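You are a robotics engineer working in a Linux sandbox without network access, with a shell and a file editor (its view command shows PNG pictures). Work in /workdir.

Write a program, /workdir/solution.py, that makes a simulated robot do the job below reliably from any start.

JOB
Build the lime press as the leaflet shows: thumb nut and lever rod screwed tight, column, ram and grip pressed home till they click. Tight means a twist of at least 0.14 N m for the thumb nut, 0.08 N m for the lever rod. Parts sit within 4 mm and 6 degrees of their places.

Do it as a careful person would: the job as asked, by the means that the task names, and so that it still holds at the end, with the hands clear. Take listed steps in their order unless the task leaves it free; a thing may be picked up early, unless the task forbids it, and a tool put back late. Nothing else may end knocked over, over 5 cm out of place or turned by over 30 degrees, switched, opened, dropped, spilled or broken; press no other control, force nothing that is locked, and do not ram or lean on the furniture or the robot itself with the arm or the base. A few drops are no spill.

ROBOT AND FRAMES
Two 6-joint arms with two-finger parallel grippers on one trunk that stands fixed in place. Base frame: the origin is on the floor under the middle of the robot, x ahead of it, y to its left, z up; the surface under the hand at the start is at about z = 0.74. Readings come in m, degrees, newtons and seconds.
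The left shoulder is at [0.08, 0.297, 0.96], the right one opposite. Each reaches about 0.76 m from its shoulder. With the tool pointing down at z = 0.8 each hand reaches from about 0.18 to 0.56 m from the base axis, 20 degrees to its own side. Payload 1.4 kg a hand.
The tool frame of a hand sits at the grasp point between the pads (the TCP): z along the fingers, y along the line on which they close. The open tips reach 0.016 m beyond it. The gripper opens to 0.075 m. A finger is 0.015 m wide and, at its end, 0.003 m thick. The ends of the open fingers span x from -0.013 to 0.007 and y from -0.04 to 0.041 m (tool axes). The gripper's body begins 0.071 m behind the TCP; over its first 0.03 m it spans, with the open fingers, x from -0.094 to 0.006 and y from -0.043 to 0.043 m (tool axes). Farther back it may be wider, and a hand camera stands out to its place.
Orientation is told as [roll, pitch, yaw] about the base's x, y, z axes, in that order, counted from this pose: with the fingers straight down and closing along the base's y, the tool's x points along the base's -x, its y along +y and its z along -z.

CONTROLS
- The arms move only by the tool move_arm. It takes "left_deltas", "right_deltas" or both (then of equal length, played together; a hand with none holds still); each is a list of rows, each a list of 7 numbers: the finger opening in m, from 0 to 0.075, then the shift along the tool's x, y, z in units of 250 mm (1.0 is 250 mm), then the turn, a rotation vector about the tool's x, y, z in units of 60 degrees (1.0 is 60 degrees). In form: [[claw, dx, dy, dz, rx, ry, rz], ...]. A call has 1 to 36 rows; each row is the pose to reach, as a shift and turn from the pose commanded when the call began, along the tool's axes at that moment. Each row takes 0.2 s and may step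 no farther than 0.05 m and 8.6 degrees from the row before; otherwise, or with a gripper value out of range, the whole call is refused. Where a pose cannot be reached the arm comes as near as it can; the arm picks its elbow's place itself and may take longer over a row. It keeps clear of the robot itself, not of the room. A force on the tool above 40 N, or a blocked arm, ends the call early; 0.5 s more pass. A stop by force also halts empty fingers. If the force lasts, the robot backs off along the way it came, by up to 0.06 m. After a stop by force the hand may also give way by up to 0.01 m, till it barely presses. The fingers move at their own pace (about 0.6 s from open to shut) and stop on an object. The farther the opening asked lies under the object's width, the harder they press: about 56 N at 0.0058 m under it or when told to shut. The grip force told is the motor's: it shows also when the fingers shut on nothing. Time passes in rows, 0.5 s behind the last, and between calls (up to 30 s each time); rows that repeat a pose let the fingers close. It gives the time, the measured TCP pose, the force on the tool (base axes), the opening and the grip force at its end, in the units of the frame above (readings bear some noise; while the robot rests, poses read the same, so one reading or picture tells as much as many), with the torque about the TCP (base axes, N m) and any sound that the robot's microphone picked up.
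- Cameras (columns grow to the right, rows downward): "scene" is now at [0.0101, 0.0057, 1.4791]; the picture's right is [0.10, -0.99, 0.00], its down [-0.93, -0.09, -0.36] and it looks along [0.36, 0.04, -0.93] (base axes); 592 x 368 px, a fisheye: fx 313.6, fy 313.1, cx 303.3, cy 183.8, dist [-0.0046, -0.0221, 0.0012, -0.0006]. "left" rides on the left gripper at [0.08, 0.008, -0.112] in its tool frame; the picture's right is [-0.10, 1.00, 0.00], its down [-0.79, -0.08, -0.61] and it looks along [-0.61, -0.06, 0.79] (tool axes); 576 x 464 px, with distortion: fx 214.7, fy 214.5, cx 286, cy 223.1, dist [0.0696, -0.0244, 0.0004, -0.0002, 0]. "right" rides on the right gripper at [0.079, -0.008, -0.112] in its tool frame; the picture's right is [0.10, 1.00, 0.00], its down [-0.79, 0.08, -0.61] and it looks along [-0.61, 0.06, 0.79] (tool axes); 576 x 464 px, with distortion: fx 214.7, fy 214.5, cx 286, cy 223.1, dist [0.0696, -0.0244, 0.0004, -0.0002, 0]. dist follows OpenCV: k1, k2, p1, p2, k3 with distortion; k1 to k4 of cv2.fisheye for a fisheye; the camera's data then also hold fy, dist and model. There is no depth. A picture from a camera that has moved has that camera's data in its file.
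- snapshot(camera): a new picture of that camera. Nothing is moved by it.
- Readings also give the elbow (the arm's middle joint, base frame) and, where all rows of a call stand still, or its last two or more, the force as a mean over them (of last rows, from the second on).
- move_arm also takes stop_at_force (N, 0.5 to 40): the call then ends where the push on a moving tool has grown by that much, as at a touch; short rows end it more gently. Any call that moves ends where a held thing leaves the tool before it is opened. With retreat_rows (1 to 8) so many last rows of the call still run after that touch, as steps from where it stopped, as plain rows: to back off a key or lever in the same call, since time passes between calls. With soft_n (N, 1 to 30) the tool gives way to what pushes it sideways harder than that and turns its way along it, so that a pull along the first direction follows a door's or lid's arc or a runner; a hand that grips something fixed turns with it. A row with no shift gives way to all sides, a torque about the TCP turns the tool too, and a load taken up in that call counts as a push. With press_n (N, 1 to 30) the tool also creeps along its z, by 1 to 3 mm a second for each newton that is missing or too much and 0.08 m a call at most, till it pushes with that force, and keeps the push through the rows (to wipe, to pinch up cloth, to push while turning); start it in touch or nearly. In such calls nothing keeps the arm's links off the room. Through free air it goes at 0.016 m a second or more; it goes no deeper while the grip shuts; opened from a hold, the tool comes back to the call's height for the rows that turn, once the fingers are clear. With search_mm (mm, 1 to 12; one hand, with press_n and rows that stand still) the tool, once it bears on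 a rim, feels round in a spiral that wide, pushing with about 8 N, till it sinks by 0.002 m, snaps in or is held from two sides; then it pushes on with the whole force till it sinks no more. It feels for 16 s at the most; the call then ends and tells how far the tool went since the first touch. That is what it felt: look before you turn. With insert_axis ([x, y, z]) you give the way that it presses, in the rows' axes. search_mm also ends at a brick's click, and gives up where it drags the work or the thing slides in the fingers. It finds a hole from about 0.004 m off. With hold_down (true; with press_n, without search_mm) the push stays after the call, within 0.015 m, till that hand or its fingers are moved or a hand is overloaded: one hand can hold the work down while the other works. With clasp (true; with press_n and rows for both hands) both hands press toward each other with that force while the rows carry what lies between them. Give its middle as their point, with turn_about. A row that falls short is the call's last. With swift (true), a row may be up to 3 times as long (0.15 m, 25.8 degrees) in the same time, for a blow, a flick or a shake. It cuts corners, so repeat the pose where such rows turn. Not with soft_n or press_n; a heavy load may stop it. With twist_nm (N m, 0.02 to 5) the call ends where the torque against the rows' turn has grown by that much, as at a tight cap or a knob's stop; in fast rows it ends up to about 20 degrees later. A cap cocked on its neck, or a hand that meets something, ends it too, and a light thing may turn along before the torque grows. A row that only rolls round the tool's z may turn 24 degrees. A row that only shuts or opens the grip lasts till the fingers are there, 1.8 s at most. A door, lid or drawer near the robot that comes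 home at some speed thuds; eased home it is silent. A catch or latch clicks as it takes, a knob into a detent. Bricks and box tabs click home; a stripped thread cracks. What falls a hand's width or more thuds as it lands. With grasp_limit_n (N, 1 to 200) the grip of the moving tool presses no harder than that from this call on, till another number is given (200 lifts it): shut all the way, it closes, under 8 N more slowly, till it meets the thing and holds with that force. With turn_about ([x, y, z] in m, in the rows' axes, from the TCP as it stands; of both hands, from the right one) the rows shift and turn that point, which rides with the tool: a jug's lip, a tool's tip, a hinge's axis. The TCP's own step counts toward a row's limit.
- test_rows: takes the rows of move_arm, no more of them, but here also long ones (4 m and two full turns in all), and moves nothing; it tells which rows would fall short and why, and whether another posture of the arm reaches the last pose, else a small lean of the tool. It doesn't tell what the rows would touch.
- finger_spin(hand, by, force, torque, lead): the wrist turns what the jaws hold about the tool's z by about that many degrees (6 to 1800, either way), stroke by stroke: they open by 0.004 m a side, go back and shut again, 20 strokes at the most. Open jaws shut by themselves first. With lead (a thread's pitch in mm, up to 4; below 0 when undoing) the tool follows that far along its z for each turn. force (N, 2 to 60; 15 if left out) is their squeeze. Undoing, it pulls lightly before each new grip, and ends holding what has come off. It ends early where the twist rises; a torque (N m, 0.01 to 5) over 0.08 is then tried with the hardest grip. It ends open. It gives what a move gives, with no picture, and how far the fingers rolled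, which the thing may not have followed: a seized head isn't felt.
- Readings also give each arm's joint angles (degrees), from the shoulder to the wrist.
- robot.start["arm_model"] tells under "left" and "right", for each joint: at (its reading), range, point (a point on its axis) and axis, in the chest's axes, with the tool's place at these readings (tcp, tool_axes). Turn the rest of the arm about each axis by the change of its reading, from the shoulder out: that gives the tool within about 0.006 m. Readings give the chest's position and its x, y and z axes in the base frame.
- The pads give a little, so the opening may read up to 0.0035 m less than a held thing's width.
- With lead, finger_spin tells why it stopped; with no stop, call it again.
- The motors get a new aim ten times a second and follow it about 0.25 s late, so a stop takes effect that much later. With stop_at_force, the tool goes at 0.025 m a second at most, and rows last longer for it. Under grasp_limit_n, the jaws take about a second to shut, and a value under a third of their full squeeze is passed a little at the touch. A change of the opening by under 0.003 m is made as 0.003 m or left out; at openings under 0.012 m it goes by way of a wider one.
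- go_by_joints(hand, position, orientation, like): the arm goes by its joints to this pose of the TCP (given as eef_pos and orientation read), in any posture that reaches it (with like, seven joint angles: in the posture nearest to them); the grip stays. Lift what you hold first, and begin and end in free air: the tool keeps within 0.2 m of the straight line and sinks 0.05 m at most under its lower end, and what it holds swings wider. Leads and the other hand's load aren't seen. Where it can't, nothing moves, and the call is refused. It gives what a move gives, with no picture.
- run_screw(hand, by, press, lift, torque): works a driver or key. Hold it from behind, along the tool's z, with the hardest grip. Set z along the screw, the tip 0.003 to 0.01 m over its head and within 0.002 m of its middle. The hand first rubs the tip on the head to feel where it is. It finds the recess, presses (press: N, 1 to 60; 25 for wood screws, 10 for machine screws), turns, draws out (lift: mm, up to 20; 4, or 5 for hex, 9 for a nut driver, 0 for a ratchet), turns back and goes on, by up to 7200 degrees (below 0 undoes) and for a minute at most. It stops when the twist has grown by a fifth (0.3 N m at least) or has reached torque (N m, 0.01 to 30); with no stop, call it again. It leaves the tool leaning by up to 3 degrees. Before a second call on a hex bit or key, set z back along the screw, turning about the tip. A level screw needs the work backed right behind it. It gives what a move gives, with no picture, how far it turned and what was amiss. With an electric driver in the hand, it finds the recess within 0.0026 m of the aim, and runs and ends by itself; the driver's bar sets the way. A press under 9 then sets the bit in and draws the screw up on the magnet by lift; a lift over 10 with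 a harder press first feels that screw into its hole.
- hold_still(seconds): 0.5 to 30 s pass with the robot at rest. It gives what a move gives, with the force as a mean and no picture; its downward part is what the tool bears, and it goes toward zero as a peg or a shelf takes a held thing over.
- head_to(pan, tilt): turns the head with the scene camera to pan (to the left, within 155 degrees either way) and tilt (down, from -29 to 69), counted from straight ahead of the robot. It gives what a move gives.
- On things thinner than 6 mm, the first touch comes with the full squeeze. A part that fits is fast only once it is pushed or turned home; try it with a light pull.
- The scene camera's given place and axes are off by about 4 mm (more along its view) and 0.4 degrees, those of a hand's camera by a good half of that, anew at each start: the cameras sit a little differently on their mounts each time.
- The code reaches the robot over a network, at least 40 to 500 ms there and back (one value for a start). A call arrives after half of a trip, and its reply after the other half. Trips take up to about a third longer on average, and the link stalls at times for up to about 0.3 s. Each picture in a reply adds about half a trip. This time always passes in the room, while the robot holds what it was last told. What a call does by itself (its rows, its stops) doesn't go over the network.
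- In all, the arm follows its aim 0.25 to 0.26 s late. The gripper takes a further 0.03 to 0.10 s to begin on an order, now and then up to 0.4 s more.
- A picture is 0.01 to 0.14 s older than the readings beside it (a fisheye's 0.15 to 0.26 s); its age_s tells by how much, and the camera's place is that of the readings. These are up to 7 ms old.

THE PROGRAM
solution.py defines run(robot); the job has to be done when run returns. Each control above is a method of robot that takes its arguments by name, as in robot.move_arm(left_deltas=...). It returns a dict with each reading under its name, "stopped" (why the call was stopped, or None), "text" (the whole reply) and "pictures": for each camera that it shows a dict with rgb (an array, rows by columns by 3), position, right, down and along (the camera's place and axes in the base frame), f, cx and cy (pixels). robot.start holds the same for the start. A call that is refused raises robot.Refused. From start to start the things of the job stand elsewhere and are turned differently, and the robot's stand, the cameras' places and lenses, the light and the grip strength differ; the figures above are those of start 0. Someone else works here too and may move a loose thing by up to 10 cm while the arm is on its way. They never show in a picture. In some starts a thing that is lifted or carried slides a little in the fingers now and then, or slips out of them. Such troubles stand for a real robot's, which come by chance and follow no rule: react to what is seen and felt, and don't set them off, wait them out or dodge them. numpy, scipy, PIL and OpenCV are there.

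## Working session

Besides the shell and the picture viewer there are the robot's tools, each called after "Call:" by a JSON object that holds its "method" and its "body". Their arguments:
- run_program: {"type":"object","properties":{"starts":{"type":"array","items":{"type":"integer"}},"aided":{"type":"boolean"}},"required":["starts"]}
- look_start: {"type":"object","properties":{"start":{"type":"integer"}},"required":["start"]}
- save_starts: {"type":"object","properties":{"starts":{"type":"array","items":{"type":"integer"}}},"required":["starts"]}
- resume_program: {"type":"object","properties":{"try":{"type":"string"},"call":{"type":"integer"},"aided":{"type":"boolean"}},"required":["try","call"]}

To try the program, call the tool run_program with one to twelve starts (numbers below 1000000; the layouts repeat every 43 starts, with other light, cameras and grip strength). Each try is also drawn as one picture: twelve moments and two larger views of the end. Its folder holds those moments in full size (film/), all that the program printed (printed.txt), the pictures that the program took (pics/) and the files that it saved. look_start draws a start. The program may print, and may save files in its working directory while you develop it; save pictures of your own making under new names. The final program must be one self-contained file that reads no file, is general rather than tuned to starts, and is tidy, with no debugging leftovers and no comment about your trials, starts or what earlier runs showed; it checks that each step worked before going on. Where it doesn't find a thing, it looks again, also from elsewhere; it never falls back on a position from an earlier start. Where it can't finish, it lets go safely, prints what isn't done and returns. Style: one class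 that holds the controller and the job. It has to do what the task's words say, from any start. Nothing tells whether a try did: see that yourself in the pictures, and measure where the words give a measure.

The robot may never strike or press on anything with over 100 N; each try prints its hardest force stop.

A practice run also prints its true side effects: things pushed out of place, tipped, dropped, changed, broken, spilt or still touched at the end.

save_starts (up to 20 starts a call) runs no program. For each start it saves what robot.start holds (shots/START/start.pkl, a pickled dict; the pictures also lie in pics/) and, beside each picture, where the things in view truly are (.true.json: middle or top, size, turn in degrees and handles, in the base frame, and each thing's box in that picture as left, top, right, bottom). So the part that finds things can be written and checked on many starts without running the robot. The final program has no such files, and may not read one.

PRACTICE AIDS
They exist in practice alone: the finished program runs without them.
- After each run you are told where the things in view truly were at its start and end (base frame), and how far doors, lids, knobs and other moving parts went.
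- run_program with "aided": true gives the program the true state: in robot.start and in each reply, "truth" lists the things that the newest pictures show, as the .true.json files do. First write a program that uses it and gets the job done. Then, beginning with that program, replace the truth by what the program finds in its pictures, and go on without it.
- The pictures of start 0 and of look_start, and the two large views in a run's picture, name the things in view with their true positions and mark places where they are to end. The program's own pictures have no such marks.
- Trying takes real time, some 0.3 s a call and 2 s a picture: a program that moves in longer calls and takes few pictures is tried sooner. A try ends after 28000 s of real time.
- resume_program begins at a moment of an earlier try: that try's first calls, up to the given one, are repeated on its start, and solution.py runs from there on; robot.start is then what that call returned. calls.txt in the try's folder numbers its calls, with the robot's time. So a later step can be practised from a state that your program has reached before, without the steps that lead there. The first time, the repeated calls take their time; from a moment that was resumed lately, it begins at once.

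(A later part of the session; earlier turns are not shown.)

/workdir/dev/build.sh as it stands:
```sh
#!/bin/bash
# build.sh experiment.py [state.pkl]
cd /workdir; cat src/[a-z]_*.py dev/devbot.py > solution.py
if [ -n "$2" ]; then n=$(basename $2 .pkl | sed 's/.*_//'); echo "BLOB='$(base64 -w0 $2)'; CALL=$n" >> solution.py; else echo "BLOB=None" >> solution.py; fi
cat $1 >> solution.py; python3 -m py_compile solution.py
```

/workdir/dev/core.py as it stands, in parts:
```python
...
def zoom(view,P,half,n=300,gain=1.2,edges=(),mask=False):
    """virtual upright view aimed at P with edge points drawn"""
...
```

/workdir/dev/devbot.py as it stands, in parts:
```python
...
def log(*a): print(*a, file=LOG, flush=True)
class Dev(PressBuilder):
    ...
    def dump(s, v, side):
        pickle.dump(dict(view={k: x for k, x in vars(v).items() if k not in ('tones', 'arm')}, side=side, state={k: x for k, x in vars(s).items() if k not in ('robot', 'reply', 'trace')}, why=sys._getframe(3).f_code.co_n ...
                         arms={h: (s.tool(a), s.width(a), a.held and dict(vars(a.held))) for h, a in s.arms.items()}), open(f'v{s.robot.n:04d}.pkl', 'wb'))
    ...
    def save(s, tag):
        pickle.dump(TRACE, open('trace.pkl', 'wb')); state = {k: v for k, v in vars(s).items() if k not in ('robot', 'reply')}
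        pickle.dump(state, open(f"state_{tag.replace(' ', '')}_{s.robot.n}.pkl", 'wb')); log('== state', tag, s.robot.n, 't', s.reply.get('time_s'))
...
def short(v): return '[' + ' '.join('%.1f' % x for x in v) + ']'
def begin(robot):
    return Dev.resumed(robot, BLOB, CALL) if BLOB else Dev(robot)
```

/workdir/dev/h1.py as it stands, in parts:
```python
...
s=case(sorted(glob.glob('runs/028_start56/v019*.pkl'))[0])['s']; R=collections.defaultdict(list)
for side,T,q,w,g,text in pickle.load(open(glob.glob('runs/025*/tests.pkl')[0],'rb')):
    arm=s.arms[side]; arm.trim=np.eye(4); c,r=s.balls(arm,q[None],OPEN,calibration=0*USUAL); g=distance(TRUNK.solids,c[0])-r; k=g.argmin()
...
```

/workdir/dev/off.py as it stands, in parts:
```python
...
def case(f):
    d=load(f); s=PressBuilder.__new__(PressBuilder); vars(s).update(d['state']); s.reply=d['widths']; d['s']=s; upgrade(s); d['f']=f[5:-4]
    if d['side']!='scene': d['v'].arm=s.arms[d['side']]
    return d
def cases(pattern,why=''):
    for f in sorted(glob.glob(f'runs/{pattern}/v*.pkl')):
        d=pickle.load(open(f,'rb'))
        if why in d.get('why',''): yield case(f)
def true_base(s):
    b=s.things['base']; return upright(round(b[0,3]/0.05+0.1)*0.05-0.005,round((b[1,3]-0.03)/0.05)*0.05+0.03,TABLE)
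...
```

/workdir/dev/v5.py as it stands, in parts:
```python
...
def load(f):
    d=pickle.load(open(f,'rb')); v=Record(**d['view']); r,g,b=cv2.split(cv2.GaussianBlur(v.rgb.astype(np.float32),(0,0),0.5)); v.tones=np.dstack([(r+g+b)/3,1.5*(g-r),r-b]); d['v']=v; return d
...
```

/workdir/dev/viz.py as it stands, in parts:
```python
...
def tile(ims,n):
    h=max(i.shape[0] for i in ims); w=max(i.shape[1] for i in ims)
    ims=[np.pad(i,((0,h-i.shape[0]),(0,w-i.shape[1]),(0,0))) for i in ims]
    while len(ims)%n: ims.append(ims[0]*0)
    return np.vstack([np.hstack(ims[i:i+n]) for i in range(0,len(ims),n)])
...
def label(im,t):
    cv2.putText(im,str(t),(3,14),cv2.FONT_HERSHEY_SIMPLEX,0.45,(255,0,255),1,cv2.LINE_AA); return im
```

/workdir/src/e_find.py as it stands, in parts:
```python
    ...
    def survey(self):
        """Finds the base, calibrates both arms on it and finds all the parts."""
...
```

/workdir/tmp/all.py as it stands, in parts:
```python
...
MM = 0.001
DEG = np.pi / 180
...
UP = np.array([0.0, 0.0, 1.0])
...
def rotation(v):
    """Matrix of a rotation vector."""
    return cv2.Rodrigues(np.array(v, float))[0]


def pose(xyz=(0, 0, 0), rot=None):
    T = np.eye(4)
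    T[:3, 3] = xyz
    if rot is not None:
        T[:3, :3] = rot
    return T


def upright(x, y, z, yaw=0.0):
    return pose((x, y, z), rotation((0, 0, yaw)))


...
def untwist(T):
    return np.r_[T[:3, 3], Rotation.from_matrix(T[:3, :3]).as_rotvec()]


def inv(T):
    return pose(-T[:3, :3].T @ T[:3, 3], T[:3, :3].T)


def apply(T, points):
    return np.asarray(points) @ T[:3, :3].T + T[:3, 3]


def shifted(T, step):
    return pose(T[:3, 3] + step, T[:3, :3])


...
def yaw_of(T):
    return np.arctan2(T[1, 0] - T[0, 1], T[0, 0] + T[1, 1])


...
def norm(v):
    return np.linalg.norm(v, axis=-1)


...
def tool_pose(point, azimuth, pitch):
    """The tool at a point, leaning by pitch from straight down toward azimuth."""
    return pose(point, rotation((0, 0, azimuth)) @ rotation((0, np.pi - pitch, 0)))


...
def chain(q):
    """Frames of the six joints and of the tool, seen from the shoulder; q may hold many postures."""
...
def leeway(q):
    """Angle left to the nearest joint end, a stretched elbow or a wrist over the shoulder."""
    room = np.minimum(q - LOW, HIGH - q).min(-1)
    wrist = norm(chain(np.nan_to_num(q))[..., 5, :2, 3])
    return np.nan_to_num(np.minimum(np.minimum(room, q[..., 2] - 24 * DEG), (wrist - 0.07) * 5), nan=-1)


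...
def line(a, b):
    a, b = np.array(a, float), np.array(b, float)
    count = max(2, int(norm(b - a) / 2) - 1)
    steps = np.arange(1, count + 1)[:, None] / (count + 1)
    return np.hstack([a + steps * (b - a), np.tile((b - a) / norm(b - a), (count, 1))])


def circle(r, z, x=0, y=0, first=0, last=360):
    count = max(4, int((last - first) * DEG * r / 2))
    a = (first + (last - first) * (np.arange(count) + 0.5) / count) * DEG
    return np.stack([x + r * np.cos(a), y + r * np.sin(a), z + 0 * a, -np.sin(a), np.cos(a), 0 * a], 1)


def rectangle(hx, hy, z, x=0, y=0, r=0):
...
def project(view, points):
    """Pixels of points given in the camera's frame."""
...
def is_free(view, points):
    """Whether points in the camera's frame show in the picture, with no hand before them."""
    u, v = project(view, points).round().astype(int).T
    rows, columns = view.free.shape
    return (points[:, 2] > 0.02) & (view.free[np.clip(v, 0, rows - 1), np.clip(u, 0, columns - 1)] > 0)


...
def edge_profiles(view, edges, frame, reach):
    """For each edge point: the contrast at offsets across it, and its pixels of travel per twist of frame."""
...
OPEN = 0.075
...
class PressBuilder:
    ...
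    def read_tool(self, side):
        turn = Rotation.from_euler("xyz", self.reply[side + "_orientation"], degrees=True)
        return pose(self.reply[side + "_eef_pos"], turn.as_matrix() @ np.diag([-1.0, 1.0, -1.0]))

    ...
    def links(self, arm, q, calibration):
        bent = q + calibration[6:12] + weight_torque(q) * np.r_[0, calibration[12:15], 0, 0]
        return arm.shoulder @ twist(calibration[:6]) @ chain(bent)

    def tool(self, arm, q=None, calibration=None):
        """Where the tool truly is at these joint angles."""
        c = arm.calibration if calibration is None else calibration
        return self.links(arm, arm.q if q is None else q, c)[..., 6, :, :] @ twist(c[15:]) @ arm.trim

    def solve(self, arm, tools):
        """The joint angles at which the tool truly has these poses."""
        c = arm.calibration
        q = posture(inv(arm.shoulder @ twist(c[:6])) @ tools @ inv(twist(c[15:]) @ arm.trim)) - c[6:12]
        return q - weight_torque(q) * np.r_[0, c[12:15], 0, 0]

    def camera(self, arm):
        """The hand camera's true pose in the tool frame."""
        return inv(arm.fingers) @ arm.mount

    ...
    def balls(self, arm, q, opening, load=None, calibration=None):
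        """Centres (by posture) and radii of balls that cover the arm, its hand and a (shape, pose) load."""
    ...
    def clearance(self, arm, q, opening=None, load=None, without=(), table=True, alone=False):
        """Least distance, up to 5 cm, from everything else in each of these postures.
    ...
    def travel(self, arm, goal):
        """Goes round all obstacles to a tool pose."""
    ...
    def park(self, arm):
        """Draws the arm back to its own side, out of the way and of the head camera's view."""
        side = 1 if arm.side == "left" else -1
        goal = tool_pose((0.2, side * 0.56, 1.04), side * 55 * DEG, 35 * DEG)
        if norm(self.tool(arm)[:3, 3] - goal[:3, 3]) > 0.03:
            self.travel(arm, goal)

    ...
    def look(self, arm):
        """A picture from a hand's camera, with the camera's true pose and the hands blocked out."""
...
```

```bash
cd /workdir && export OMP_NUM_THREADS=1 OPENBLAS_NUM_THREADS=1; cat dev/v5.py | cut -c1-250 | head -30; cat dev/core.py | cut -c1-250; cat > dev/t1.py <<'EOF'
from off import *
import re
o=pickle.load(open(glob.glob('runs/025*/tests.pkl')[0],'rb'))
c=collections.Counter(re.sub(r'-?\d+\.?\d*','#',x[5]) for x in o)
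for k,v in c.most_common(12): print(v,k[:400].replace('\n',' | '))
EOF
python3 dev/t1.py
```

```text
from core import *
def load(f):
    d=pickle.load(open(f,'rb')); v=Record(**d['view']); r,g,b=cv2.split(cv2.GaussianBlur(v.rgb.astype(np.float32),(0,0),0.5)); v.tones=np.dstack([(r+g+b)/3,1.5*(g-r),r-b]); d['v']=v; return d
if __name__=='__main__':
    ims=[]
    for f,h in (('runs/013_start0/v0187.pkl','left'),('runs/011_start0/'+sorted(x for x in __import__('os').listdir('runs/011_start0') if x[0]=='v')[-1],'right')):
        d=load(f); T,w,held=d['arms'][h]; P=apply(T,(-0.03,0,-0.05))
        E=[]
        for z in (-64,-71): E.append(np.vstack([line((-96,-44,z),(6,-44,z)),line((-96,44,z),(6,44,z)),line((-96,-44,z),(-96,44,z)),line((6,-44,z),(6,44,z))])[:,:3]*MM)
        ims.append(zoom(d['v'],P,0.13,560,1.8,[apply(T,e) for e in E]))
    cv2.imwrite('tmp/a.png',tile(ims,2))
"""loads the src files into one namespace"""
import glob,pickle,sys,time
_src=''.join(open(_f).read() for _f in sorted(glob.glob('/workdir/src/[a-z]_*.py'))); open('/workdir/tmp/all.py','w').write(_src); exec(compile(_src,'/workdir/tmp/all.py','exec'))
np.set_printoptions(precision=3,suppress=True,linewidth=200)
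def tile(ims,n):
    h=max(i.shape[0] for i in ims); w=max(i.shape[1] for i in ims)
    ims=[np.pad(i,((0,h-i.shape[0]),(0,w-i.shape[1]),(0,0))) for i in ims]
    while len(ims)%n: ims.append(ims[0]*0)
    return np.vstack([np.hstack(ims[i:i+n]) for i in range(0,len(ims),n)])
def label(im,t,y=14):
    cv2.putText(im,str(t),(3,y),cv2.FONT_HERSHEY_SIMPLEX,0.45,(255,0,255),1,cv2.LINE_AA); return im
def zoom(view,P,half,n=300,gain=1.2,edges=(),mask=False):
    """virtual upright view aimed at P with edge points drawn"""
    c=view.pose[:3,3]; z=np.array(P)-c; D=norm(z); z=z/D
    x=np.cross(z,UP) if abs(z[2])<0.97 else view.pose[:3,0]*(1 if view.fisheye else -1); x=x-z*(x@z); x/=norm(x); y=np.cross(z,x)
    a,b=np.meshgrid(*[((np.arange(n)+.5)/n*2-1)*half]*2)
    m=project(view,apply(inv(view.pose),P+a[...,None]*x+b[...,None]*y)).astype(np.float32)
    im=np.clip(cv2.remap(np.ascontiguousarray(view.rgb[...,::-1]),m,None,cv2.INTER_CUBIC)*gain,0,255).astype(np.uint8)
    if mask:
        f=cv2.remap(view.free,m,None,cv2.INTER_NEAREST); im[cv2.Canny(f*255,50,100)>0]=(255,255,0)
    for E,col in zip(edges,((255,0,255),(0,255,255),(0,0,255),(255,128,0))):
        v=E[:,:3]-c; u=np.stack([v@x,v@y],1)/(v@z)[:,None]*D/half*n/2+n/2-0.5
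        for p in u: cv2.circle(im,tuple(np.round(p*8).astype(int)),5,col,-1,cv2.LINE_AA,3)
    return im
def read_pose(r,h): return pose(r[h+'_eef_pos'],Rotation.from_euler('xyz',r[h+'_orientation'],degrees=True).as_matrix()@np.diag([-1.,1,-1]))
import json
def truth_file(s,cam='scene'):
    T=json.load(open(f'/workdir/shots/{s}/pics/000_{cam}.true.json')); return [v for v in T.values() if isinstance(v,list)][0]
477 every row is in reach
48 right hand would fall short: row # (row #: the arm would meet the robot's body; short by # m and # degrees; no clear posture reaches the last pose from here; it does with the tool turned by [#, #, #] degrees about the base axes)
45 left hand would fall short: row # (row #: the arm would meet the robot's body; short by # m and # degrees; no clear posture reaches the last pose from here; it does with the tool turned by [#, #, #] degrees about the base axes)
30 left hand would fall short: row # (row #: joint # at its end (# is at the shoulder); short by # m and # degrees; another posture of the arm reaches the last pose)
19 right hand would fall short: row # (row #: joint # at its end (# is at the shoulder); short by # m and # degrees; another posture of the arm reaches the last pose)
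16 right hand would fall short: row #, # (row #: joint # at its end (# is at the shoulder); short by # m and # degrees; another posture of the arm reaches the last pose)
12 left hand would fall short: row #, # (row #: joint # at its end (# is at the shoulder); short by # m and # degrees; another posture of the arm reaches the last pose)
8 left hand would fall short: row # (row #: the arm would meet the robot's body; short by # m and # degrees; no clear posture reaches the last pose from here)
8 right hand would fall short: row # (row #: the arm would meet the robot's body; short by # m and # degrees; no clear posture reaches the last pose from here)
7 right hand would fall short: row #, # (row #: joint # at its end (# is at the shoulder); short by # m and # degrees; no clear posture reaches the last pose from here; it does with the tool turned by [#, #, #] degrees about the base axes)
5 left hand would fall short: row #, # (row #: joint # at its end (# is at the shoulder); short by # m and # degrees; no clear posture reaches the last pose from here)
4 left hand would fall short: row # (row #: the arm would meet the robot's body; short by # m and # degrees; another posture of the arm reaches the last pose)
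```

```bash
cd /workdir && cat > dev/x15.py <<'EOF'
def run(robot):
    s = begin(robot); s.survey(); L, R = s.arms['left'], s.arms['right']; rng = np.random.default_rng(1)
    def aim_at(arm, eye, point):
        best = None
        for _ in range(4000):
            z = np.array(point) - eye; z = z / norm(z) + rng.normal(0, 0.12, 3); z /= norm(z)
            M = Rotation.align_vectors([z], [np.array([-0.3, 0, 0.95])])[0].as_matrix(); M = rotation(z * rng.uniform(0, 6.28)) @ M
            T = pose(eye + rng.normal(0, 0.008, 3) - M @ arm.mount[:3, 3], M); q = s.solve(arm, T)
            if leeway(q) > 4 * DEG and s.clearance(arm, q[None], OPEN)[0] > 0.025:
                try: s.travel(arm, T)
                except Trouble as e: log('no', e); continue
                s.look(arm); log('pic', s.robot.n, arm.side, eye); return
        log('none', eye)
    for eye, point in (((0.36, 0.0, 0.88), (0.15, 0.0, 0.82)), ((0.33, 0.3, 0.86), (0.12, 0.1, 0.82)), ((0.26, 0.2, 0.83), (0.12, -0.2, 0.83)), ((0.25, 0.0, 0.82), (0.12, -0.3, 0.83))):
        aim_at(L, np.array(eye), point)
    s.park(L)
    for T in (tool_pose((0.33, -0.02, 1.0), 40 * DEG, 60 * DEG) @ upright(0, 0, 0, 90 * DEG), tool_pose((0.33, -0.02, 1.05), 45 * DEG, 80 * DEG), tool_pose((0.36, -0.02, 1.0), 40 * DEG, 60 * DEG) @ upright(0, 0, 0, -90 * DEG)):
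        try: s.travel(R, T)
        except Trouble as e: log('no R', e); continue
        P = apply(s.tool(R), (0.085, 0, -0.12))
        for d in ((0, 1, 0), (0.7, 0.7, 0), (-0.6, 0.8, 0), (0, 0.6, 0.8), (0, 0.8, -0.5), (0.5, 0.3, 0.8), (-0.5, 0.3, 0.8)):
            aim_at(L, P + 0.21 * np.array(d), P)
        s.park(L)
    s.park(R); s.save('end'); out = []
    for arm in s.arms.values():
        s.travel(arm, tool_pose((0.3, arm.shoulder[1, 3] * 0.6, 0.93), 0, 0)); cal, arm.calibration = arm.calibration, np.zeros(21); n = 0
        while n < 700:
            T = tool_pose((rng.uniform(.12, .23), rng.uniform(-.45, .45), rng.uniform(.755, .81)), rng.uniform(-180, 180) * DEG, rng.uniform(-65, 75) * DEG)
            high = shifted(T, (0.09, 0, 0)); q = s.solve(arm, np.array([high, shifted(T, (0.045, 0, 0)), T]))
            if leeway(q).min() < 3 * DEG: continue
            here = s.read_tool(arm.side); qs = np.linspace(arm.q, q[0], 5)[1:]; w = 0.075
            rows = [[float(w), *(untwist(inv(here) @ P) / np.repeat([0.25, 60 * DEG], 3)).tolist()] for P in (*s.tool(arm, qs), T)]
            rows = [[float(w), *(untwist(inv(chain(arm.aim)[6]) @ P) / np.repeat([0.25, 60 * DEG], 3)).tolist()] for P in chain(np.vstack([qs, q[2]]))[:, 6]]
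            try: text = robot.test_rows(**{arm.side + '_deltas': rows})['text']
            except robot.Refused as e: text = 'refused ' + str(e)
            out.append((arm.side, T, q[2], w, text)); n += 1
        arm.calibration = cal; s.park(arm); pickle.dump(out, open('tests.pkl', 'wb'))
EOF
dev/build.sh dev/x15.py
```

```text
(no output)
```

Call:
{"method": "run_program", "body": {"starts": [38], "aided": true}}

```text
start 38: the program ran to its end; ended at 833 s after 1498 calls; force stops 0; side effects: none; picture: runs/037_start38/film.png
truly, at the start (base frame, m): juice cup middle [0.292, 0.129, 0.767], turned -24.0 degrees; ring arm middle [0.428, 0.389, 0.757], turned -107.0 degrees; funnel middle [0.515, -0.195, 0.784], turned -90.0 degrees; strainer cone middle [0.273, 0.366, 0.752], turned -54.0 degrees; pressing dome middle [0.31, -0.185, 0.76], turned 29.0 degrees; spacer sleeve middle [0.424, 0.205, 0.759], turned 158.0 degrees; gear head middle [0.577, 0.243, 0.756], turned 4.0 degrees; square column middle [0.516, -0.129, 0.853], turned -90.0 degrees; thumb nut middle [0.403, 0.259, 0.749], turned -100.0 degrees; ram middle [0.515, -0.249, 0.797], turned -90.0 degrees; lever rod middle [0.515, -0.289, 0.803], turned -90.0 degrees; lever grip middle [0.349, -0.089, 0.752], turned 128.0 degrees; press base middle [0.445, 0.08, 0.764], turned -90.0 degrees; parts holder middle [0.515, -0.201, 0.767], turned -90.0 degrees
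truly, at the end (base frame, m): juice cup middle [0.292, 0.129, 0.767], turned -24.0 degrees; ring arm middle [0.428, 0.389, 0.757], turned -107.0 degrees; funnel middle [0.515, -0.195, 0.784], turned -90.0 degrees; strainer cone middle [0.273, 0.366, 0.752], turned -54.0 degrees; pressing dome middle [0.31, -0.185, 0.76], turned 29.0 degrees; spacer sleeve middle [0.424, 0.205, 0.759], turned 158.0 degrees; gear head middle [0.577, 0.243, 0.756], turned 4.0 degrees; square column middle [0.516, -0.129, 0.853], turned -90.0 degrees; thumb nut middle [0.403, 0.259, 0.749], turned -100.0 degrees; ram middle [0.515, -0.249, 0.797], turned -90.0 degrees; lever rod middle [0.515, -0.289, 0.803], turned -90.0 degrees; lever grip middle [0.349, -0.089, 0.752], turned 128.0 degrees; crank middle [0.499, 0.668, 0.762], turned -82.0 degrees
```

```bash
cd /workdir && export OMP_NUM_THREADS=1 OPENBLAS_NUM_THREADS=1; grep -v ">>" runs/037*/log.txt | cut -c1-100 | tail -32; cat > dev/t2.py <<'EOF'
from off import *
import re
run='runs/037_start38'; ns=[int(m) for m in re.findall(r'pic (\d+)',open(run+'/log.txt').read())]
ims=[]
for n in ns[:4]:
    d=case(f'{run}/v{n:04d}.pkl'); v=d['v']; im=np.clip(v.rgb[...,::-1]*2.0,0,255).astype(np.uint8).copy()
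    for z,col in((893,(255,0,255)),(760,(0,255,255))):
        E=rectangle(115,410,z,40)[::4,:3]*MM; P=apply(inv(v.pose),E); P=P[P[:,2]>0.03]
        for p in project(v,P): cv2.circle(im,tuple(p.round().astype(int)),0,col,-1)
    ims.append(label(im,short(v.pose[:3,3]*1e3)))
cv2.imwrite('tmp/a.png',tile(ims,2))
EOF
python3 dev/t2.py
```

```text
survey {'holder': '[0.3 -0.0 0.0]old', 'ring arm': '[0.2 3.9 -0.0]', 'gear head': '[0.2 -0.4 -0.0]',
== state survey 46 t 154.4
pic 49 left [0.36 0.   0.88]
pic 51 left [0.33 0.3  0.86]
pic 53 left [0.26 0.2  0.83]
pic 55 left [0.25 0.   0.82]
pic 60 left [0.19 0.19 1.06]
pic 63 left [0.34 0.12 1.06]
pic 66 left [0.07 0.15 1.06]
pic 68 left [0.19 0.1  1.23]
pic 71 left [0.19 0.15 0.96]
pic 74 left [0.3  0.04 1.23]
pic 77 left [0.09 0.04 1.23]
none [0.23 0.1  0.98]
none [0.38 0.03 0.98]
no no clear way for the left arm
pic 82 left [0.11 0.05 0.98]
none [0.23 0.01 1.15]
none [0.23 0.05 0.88]
none [ 0.34 -0.05  1.15]
none [ 0.13 -0.05  1.15]
none [0.34 0.06 1.06]
none [ 0.48 -0.    1.06]
none [0.21 0.02 1.06]
pic 88 left [ 0.34 -0.03  1.23]
none [0.34 0.02 0.95]
none [ 0.44 -0.09  1.23]
pic 90 left [ 0.23 -0.09  1.23]
== state end 94 t 424.4
```

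View /workdir/tmp/a.png

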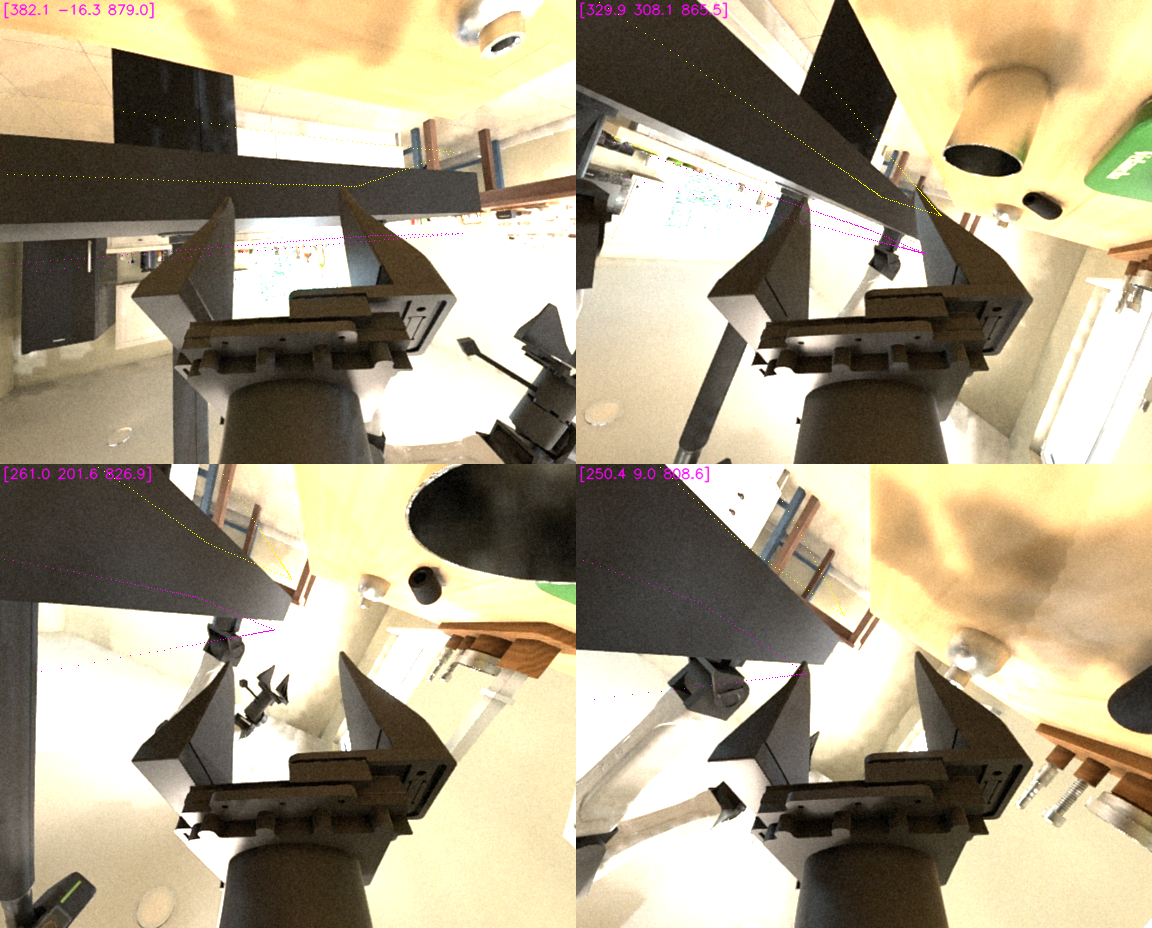

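```bash
cd /workdir && export OMP_NUM_THREADS=1 OPENBLAS_NUM_THREADS=1; cat > dev/t3.py <<'EOF'
from off import *
import re
run='runs/037_start38'; ds=[d for d in cases('037_start38') if d['side']!='scene']
s=ds[-1]['s']
for d in ds:
    a=d['v'].arm; a.calibration=s.arms[a.side].calibration; d['v'].pose=d['s'].tool(a)@d['s'].camera(a)
print({h:short(a.calibration[:6]*U) for h,a in s.arms.items()}, 'base',short(s.things['base'][:3,3]*1e3),yaw_of(s.things['base'])/DEG)
W=s.things['base']@inv(true_base(s))
def score(x,z):
    tot=0
    for d in ds:
        v=d['v']; E=line((x,-300,z),(x,300,z))[::4]*[MM,MM,MM,1,1,1]; E=np.c_[apply(W,E[:,:3]),E[:,3:]@W[:3,:3].T]; P=apply(inv(v.pose),E[:,:3]); E=E[is_free(v,P)&(P[:,2]>0.6*norm(P))]
        if len(E)>5:
            o,c,t=edge_profiles(v,E,np.eye(4),1); c=c.mean(1); tot+=(c/(c+0.1)).sum()
    return tot
xs=np.arange(140,185,1.5); zs=np.arange(770,900,1.5); S=np.array([[score(x,z) for x in xs] for z in zs])
for lo,hi in((770,830),(850,900)):
    m=(zs>=lo)&(zs<hi); k=np.unravel_index(np.argmax(S[m]),S[m].shape); print(zs[m][k[0]],xs[k[1]],S[m].max(),np.median(S))
ns=[int(m) for m in re.findall(r'pic (\d+)',open(run+'/log.txt').read())]; ims=[]
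for n in ns[4:]:
    d=case(f'{run}/v{n:04d}.pkl'); T=d['arms']['right'][0]; P=apply(T,(0.088,0,-0.12)); z=P-d['v'].pose[:3,3]; z/=norm(z); x=np.cross(z,UP); x/=norm(x); y=np.cross(z,x); a=np.linspace(0,6.28,40)[:,None]
    ims.append(label(zoom(d['v'],P,0.09,290,1.6,[P+0.022*(np.cos(a)*x+np.sin(a)*y),apply(T,[(0.079,-0.008,-0.112)])]),short(T[:3,:3].T@z)))
cv2.imwrite('tmp/a.png',tile(ims,4))
o=pickle.load(open(run+'/tests.pkl','rb'))
c=collections.Counter(re.sub(r'-?\d+\.\d*|\[.*\]|\d+ degrees|left|right','#',x[4]).split('short by')[0] for x in o)
for k,v in c.most_common(14): print(v,k[:200].replace('\n',' | '))
EOF
python3 dev/t3.py
```

```text
{'left': '[11.4 0.2 -1.0 0.1 -0.8 -0.2]', 'right': '[-3.6 3.7 0.6 -0.3 -1.0 -0.1]'} base [450.8 85.4 740.0] 0.23563856077288284
795.5 162.5 405.89383 142.60626
858.5 164.0 327.57233 142.60626
827 # hand would fall short: row 5 (row 5: the arm would meet the robot's body; 
309 # hand would fall short: row 4, 5 (row 4: the arm would meet the robot's body; 
185 every row is in reach
62 # hand would fall short: row 3, 4, 5 (row 3: the arm would meet the robot's body; 
9 # hand would fall short: row 4, 5 (row 4: joint 6 at its end (1 is at the shoulder); 
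5 # hand would fall short: row 4, 5 (row 4: joint 4 at its end (1 is at the shoulder); 
2 # hand would fall short: row 2, 3, 4, 5 (row 2: the arm would meet the robot's body; 
1 # hand would fall short: row 4, 5 (row 4: joint 3 at its end (1 is at the shoulder); 
```

View /workdir/tmp/a.png

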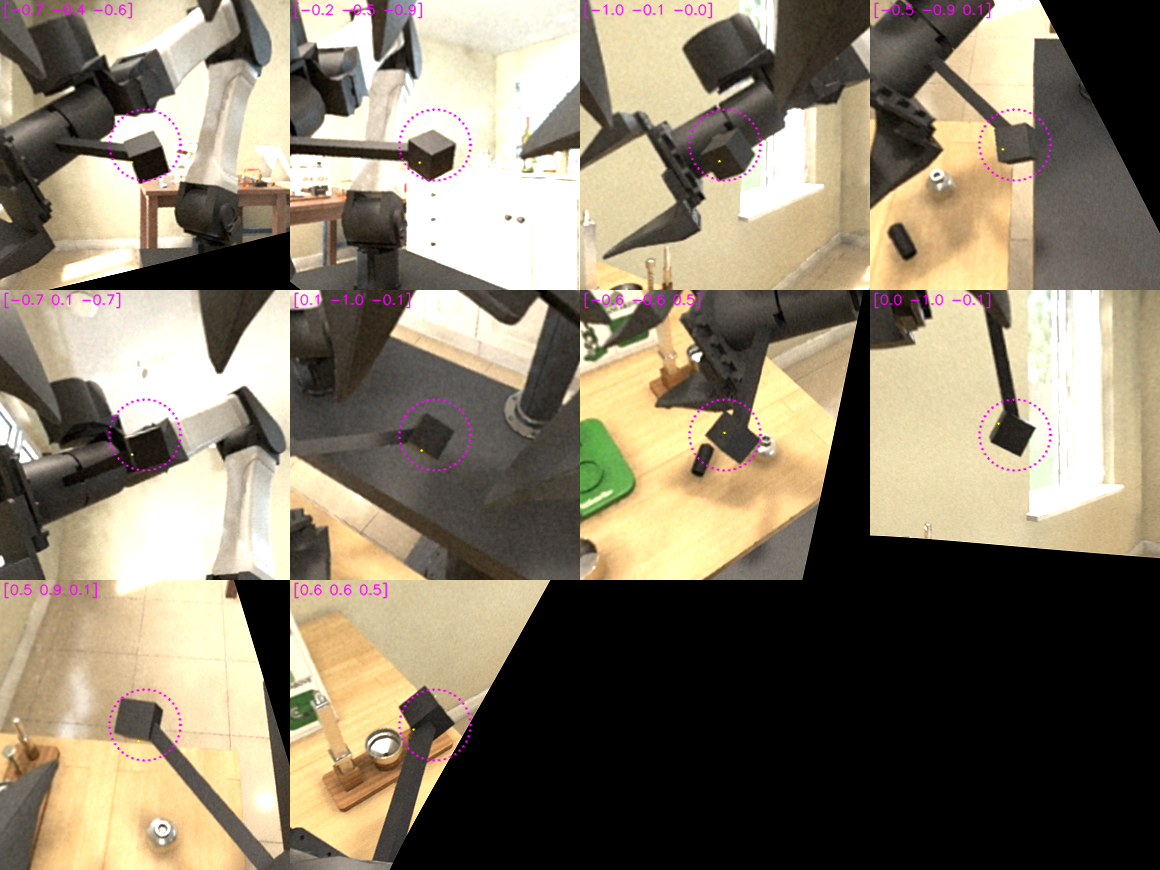

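```bash
cd /workdir && cat > dev/x16.py <<'EOF'
def run(robot):
    r = robot.hold_still(seconds=0.5); side = 'left'
    T = pose(r['left_eef_pos'], Rotation.from_euler('xyz', r['left_orientation'], degrees=True).as_matrix() @ np.diag([-1.0, 1, -1]))
    print(r['left_eef_pos'], r['left_orientation'], r['left_joint angles'], r['left_gripper_width'])
    for k in range(14):
        d = T[:3, :3].T @ (-UP) * (0.02 if k == 0 else 0.004) / 0.25
        r = robot.move_arm(left_deltas=[[0.075, *d.tolist(), 0, 0, 0]] * 2)
        extra = [l for l in r['text'].split('\n') if not l.startswith(('left_', 'right', 'chest', 'head', 'time', 'stops so'))]
        print(r['left_eef_pos'], r['left_contact_force'], r['left_moment'], r['left_joint angles'][1:5], extra)
        if r['stopped'] or norm(np.array(r['left_contact_force'])) > 25: break
    robot.snapshot(camera='right'); robot.snapshot(camera='left'); robot.snapshot(camera='scene')
EOF
dev/build.sh dev/x16.py; grep -h "leant" runs/0*/log.txt | cut -c1-260 | sort | uniq | head
```

```text
   >> 610 ['the left forearm leant on something, up to 9 N']
   >> 611 ['the left forearm leant on something, up to 9 N']
   >> 612 ['the left forearm leant on something, up to 5 N']
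   >> 613 ['the left forearm leant on something, up to 5 N']
   >> 614 ['the left forearm leant on something, up to 4 N']
   >> 615 ['the left forearm leant on something, up to 4 N']
   >> 751 ['the right forearm leant on something, up to 10 N']
   >> 752 ['the right forearm leant on something, up to 26 N']
   >> 753 ['the right forearm leant on something, up to 27 N', 'stopped in row 20 (right hand): the arm was blocked (forearm on something outside); the commanded pose is now the measured one']
```

Call:
{"method": "resume_program", "body": {"try": "036_start34", "call": 213, "aided": true}}

```text
start 34: the program ran to its end; ended at 570 s after 18 calls; force stops 0; side effects: lp arm is still touched; picture: runs/038_start34/film.png
truly, at the start (base frame, m): juice cup middle [0.238, 0.089, 0.767], turned 69.0 degrees; ring arm middle [0.422, 0.229, 0.757], turned 16.0 degrees; funnel middle [0.411, -0.177, 0.784], turned -101.0 degrees; strainer cone middle [0.243, 0.195, 0.752], turned -105.0 degrees; pressing dome middle [0.238, -0.279, 0.76], turned 128.0 degrees; spacer sleeve middle [0.337, 0.219, 0.759], turned 114.0 degrees; gear head middle [0.467, 0.388, 0.756], turned 151.0 degrees; square column middle [0.424, -0.112, 0.853], turned -101.0 degrees; thumb nut middle [0.237, -0.015, 0.749], turned 122.0 degrees; ram middle [0.4, -0.23, 0.797], turned -101.0 degrees; lever rod middle [0.392, -0.269, 0.803], turned -101.0 degrees; lever grip middle [0.222, -0.109, 0.752], turned 4.0 degrees; parts holder middle [0.41, -0.183, 0.767], turned -101.0 degrees; press base middle [0.395, 0.08, 0.764], turned -90.0 degrees; crank middle [0.449, 0.668, 0.762], turned -82.0 degrees
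truly, at the end (base frame, m): juice cup middle [0.37, 0.08, 0.787], turned 9.0 degrees; ring arm middle [0.399, 0.078, 0.857], turned -88.0 degrees; funnel middle [0.37, 0.078, 0.842], turned -150.0 degrees; strainer cone middle [0.194, 0.166, 0.752], turned -104.0 degrees; pressing dome middle [0.238, -0.279, 0.76], turned 128.0 degrees; spacer sleeve middle [0.337, 0.219, 0.759], turned 114.0 degrees; square column middle [0.445, 0.08, 0.859], turned -90.0 degrees; thumb nut middle [0.237, -0.015, 0.749], turned 122.0 degrees; ram middle [0.4, -0.229, 0.797], turned -101.0 degrees; lever rod middle [0.392, -0.269, 0.803], turned -101.0 degrees; lever grip middle [0.222, -0.109, 0.752], turned 4.0 degrees; press base middle [0.395, 0.08, 0.764], turned -90.0 degrees; parts holder middle [0.409, -0.182, 0.767], turned -101.0 degrees
[0.1942, 0.1646, 0.8192] [-12.4, 29.8, -16.6] [27.6, 30.2, 0.0, 120.4, 56.6, 72.3, 10.0] 0.075
[0.1951, 0.1643, 0.799] [0.5, 0.1, 1.8] [0.07, 0.03, 0.01] [33.7, 0.0, 120.8, 52.6] ["left joints allow a turn about the tool's z of: [10.0, -30.0]"]
[0.1942, 0.1643, 0.7943] [-0.1, -0.3, 2.1] [0.04, 0.02, 0.03] [34.6, 0.0, 121.0, 51.6] ["left joints allow a turn about the tool's z of: [10.0, -40.0]"]
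[0.1944, 0.1639, 0.7902] [1.1, 0.1, 1.2] [0.06, 0.06, 0.02] [35.3, 0.0, 121.0, 50.8] ["left joints allow a turn about the tool's z of: [10.0, -40.0]"]
[0.195, 0.1635, 0.7873] [-0.8, 0.1, 2.9] [0.04, 0.04, -0.02] [35.8, 0.0, 121.0, 50.1] ["left joints allow a turn about the tool's z of: [20.0, -40.0]"]
[0.196, 0.1627, 0.7841] [0.9, 0.1, 1.5] [0.06, 0.02, 0.01] [36.1, 0.0, 121.1, 49.3] ["left joints allow a turn about the tool's z of: [20.0, -50.0]"]
[0.1965, 0.1627, 0.7828] [-0.4, 1.9, 3.9] [0.07, 0.04, -0.04] [36.3, 0.0, 121.1, 49.0] ["left joints allow a turn about the tool's z of: [20.0, -50.0]", 'the left forearm leant on something, up to 6 N']
[0.1963, 0.1627, 0.7822] [-2.5, 0.8, 5.6] [0.11, 0.13, -0.02] [36.4, 0.0, 121.2, 48.8] ["left joints allow a turn about the tool's z of: [30.0, -50.0]", 'the left forearm leant on something, up to 10 N']
[0.1975, 0.1627, 0.7807] [-1.6, 1.1, 6.4] [0.11, 0.14, -0.03] [36.5, 0.0, 121.2, 48.4] ["left joints allow a turn about the tool's z of: [30.0, -60.0]", 'the left forearm leant on something, up to 12 N']
[0.1977, 0.1637, 0.7688] [-0.2, 1.6, 3.3] [0.02, -0.01, -0.03] [38.9, 0.0, 121.2, 46.3] ["left joints allow a turn about the tool's z of: [30.0, -60.0]", 'the left forearm leant on something, up to 15 N']
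[0.198, 0.1638, 0.7666] [2.1, 1.9, 5.9] [0.13, -0.14, -0.1] [39.3, 0.0, 121.2, 45.8] ["left joints allow a turn about the tool's z of: [40.0, -60.0]", 'the left forearm leant on something, up to 4 N']
[0.1979, 0.1637, 0.7663] [1.0, 2.3, 8.6] [0.19, -0.15, -0.11] [39.4, 0.0, 121.1, 45.8] ["left joints allow a turn about the tool's z of: [40.0, -70.0]"]
[0.1981, 0.1636, 0.766] [3.2, 1.3, 10.7] [0.27, -0.15, -0.21] [39.9, 0.0, 120.6, 46.3] ["left joints allow a turn about the tool's z of: [40.0, -70.0]"]
[0.1984, 0.1634, 0.7656] [3.8, 1.6, 12.9] [0.38, -0.21, -0.23] [40.4, 0.0, 120.1, 46.7] ["left joints allow a turn about the tool's z of: [40.0, -70.0]"]
[0.199, 0.1628, 0.7649] [5.0, 1.8, 13.7] [0.39, -0.26, -0.21] [41.0, 0.0, 119.5, 47.2] ["left joints allow a turn about the tool's z of: [50.0, -80.0]"]
```

```bash
cd /workdir && export OMP_NUM_THREADS=1 OPENBLAS_NUM_THREADS=1; cat > dev/t4.py <<'EOF'
from off import *
import re
run='runs/037_start38'
ns=[int(m) for m in re.findall(r'pic (\d+)',open(run+'/log.txt').read())]; ims=[]
for n in [ns[k] for k in (4,5,6,7,8,9)]:
    d=case(f'{run}/v{n:04d}.pkl'); s=d['s']; a=s.arms['right']; v=d['v']; C,R=s.balls(a,a.q[None],0.075); L=s.links(a,a.q,a.calibration); P=(L[3,:3,3]+L[4,:3,3])/2; E=[]
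    for c,r in zip(C[0],R):
        if r>0.03:
            z=c-v.pose[:3,3]; D=norm(z); z/=D; x=np.cross(z,UP); x/=norm(x); y=np.cross(z,x); t=np.linspace(0,6.28,50)[:,None]; E.append(c+r/np.sqrt(1-(r/D)**2)*(np.cos(t)*x+np.sin(t)*y))
    ims.append(label(zoom(v,P,0.14,400,2.2,[np.vstack(E),L[3:6,:3,3]]),short(L[3,:3,:3].T@(P-v.pose[:3,3])/norm(P-v.pose[:3,3]))+short(a.q/DEG)))
cv2.imwrite('tmp/a.png',tile(ims,3))
EOF
python3 dev/t4.py
```

```text
(no output)
```

View /workdir/tmp/a.png

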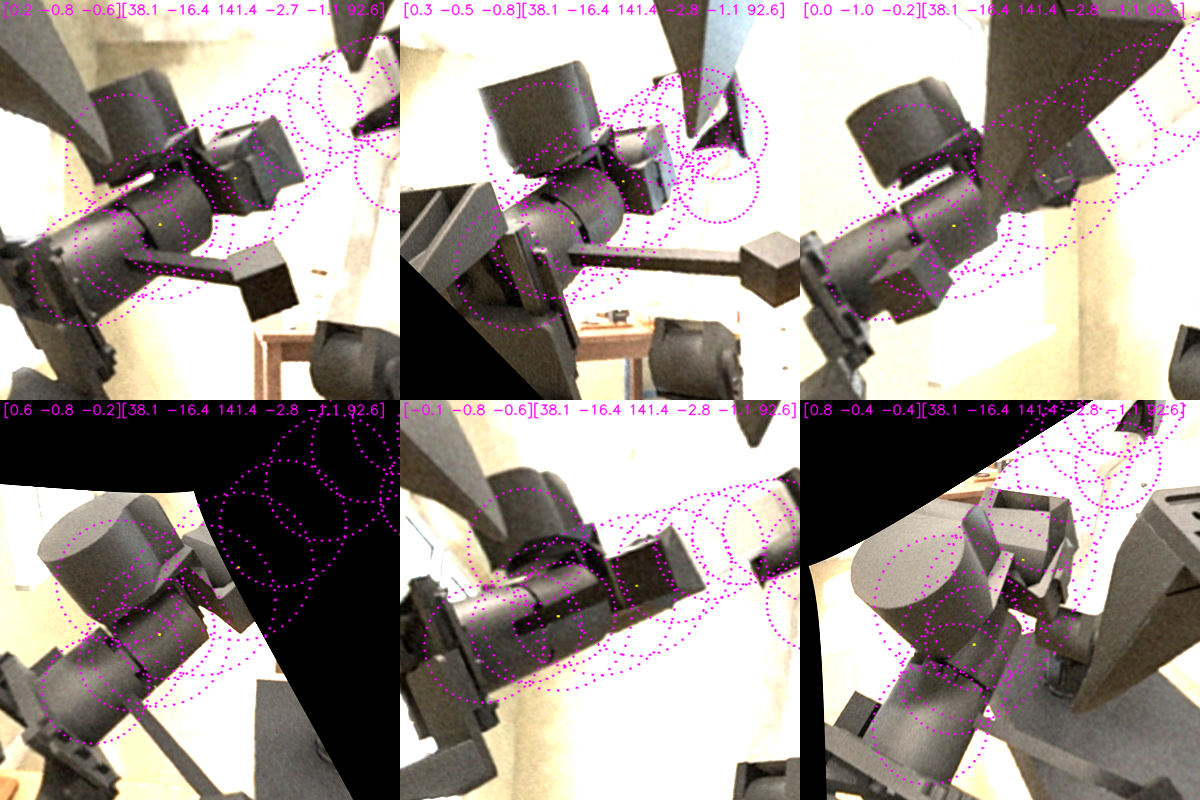

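```bash
cd /workdir && export OMP_NUM_THREADS=1 OPENBLAS_NUM_THREADS=1; cat > dev/t5.py <<'EOF'
from off import *
import re
run='runs/037_start38'
ns=[int(m) for m in re.findall(r'pic (\d+)',open(run+'/log.txt').read())]; ims=[]
ds=[case(f'{run}/v{n:04d}.pkl') for n in ns[4:]]
def ring(x,r,z=74): 
    E=circle(r,x,z,0)[:,[2,1,0,5,4,3]]; return E*[MM,MM,MM,1,1,1]
def score(E0,j):
    tot=0
    for d in ds:
        s=d['s']; a=s.arms['right']; v=d['v']; T=s.links(a,a.q,a.calibration)[j]; E=np.c_[apply(T,E0[:,:3]),E0[:,3:]@T[:3,:3].T]; P=apply(inv(v.pose),E[:,:3]); E=E[is_free(v,P)]
        if len(E)>5:
            o,c,t=edge_profiles(v,E,np.eye(4),2); c=c.max(1); tot+=(c/(c+0.1)).sum()
    return tot/len(E0)
best=max((score(ring(x,r,z),3),x,r,z) for x in range(-96,-72,2) for r in range(26,34,1) for z in range(66,80,2)); print(best)
NEW=np.array([(2,-60,0,200,40),(3,0,0,0,44),(3,-30,0,35,36),(3,-63,0,72,39),(4,0,0,0,40)],float)
for d in [ds[k] for k in (0,1,2,3,4,5,6,7,8)]:
    s=d['s']; a=s.arms['right']; v=d['v']; L=s.links(a,a.q,a.calibration); P=(L[3,:3,3]+L[4,:3,3])/2; E=[]
    for b in NEW:
            c=apply(L[int(b[0])],b[1:4]*MM); r=b[4]*MM
            z=c-v.pose[:3,3]; D=norm(z); z/=D; x=np.cross(z,UP); x/=norm(x); y=np.cross(z,x); t=np.linspace(0,6.28,50)[:,None]; E.append(c+r/np.sqrt(1-(r/D)**2)*(np.cos(t)*x+np.sin(t)*y))
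    ims.append(label(zoom(v,P,0.13,370,1.15,[np.vstack(E),apply(L[3],ring(*best[1:])[:,:3])]),short(L[3,:3,:3].T@(P-v.pose[:3,3])/norm(P-v.pose[:3,3]))))
cv2.imwrite('tmp/a.png',tile(ims,3))
EOF
python3 dev/t5.py
```

```text
(np.float32(3.8401392), -94, 28, 74)
```

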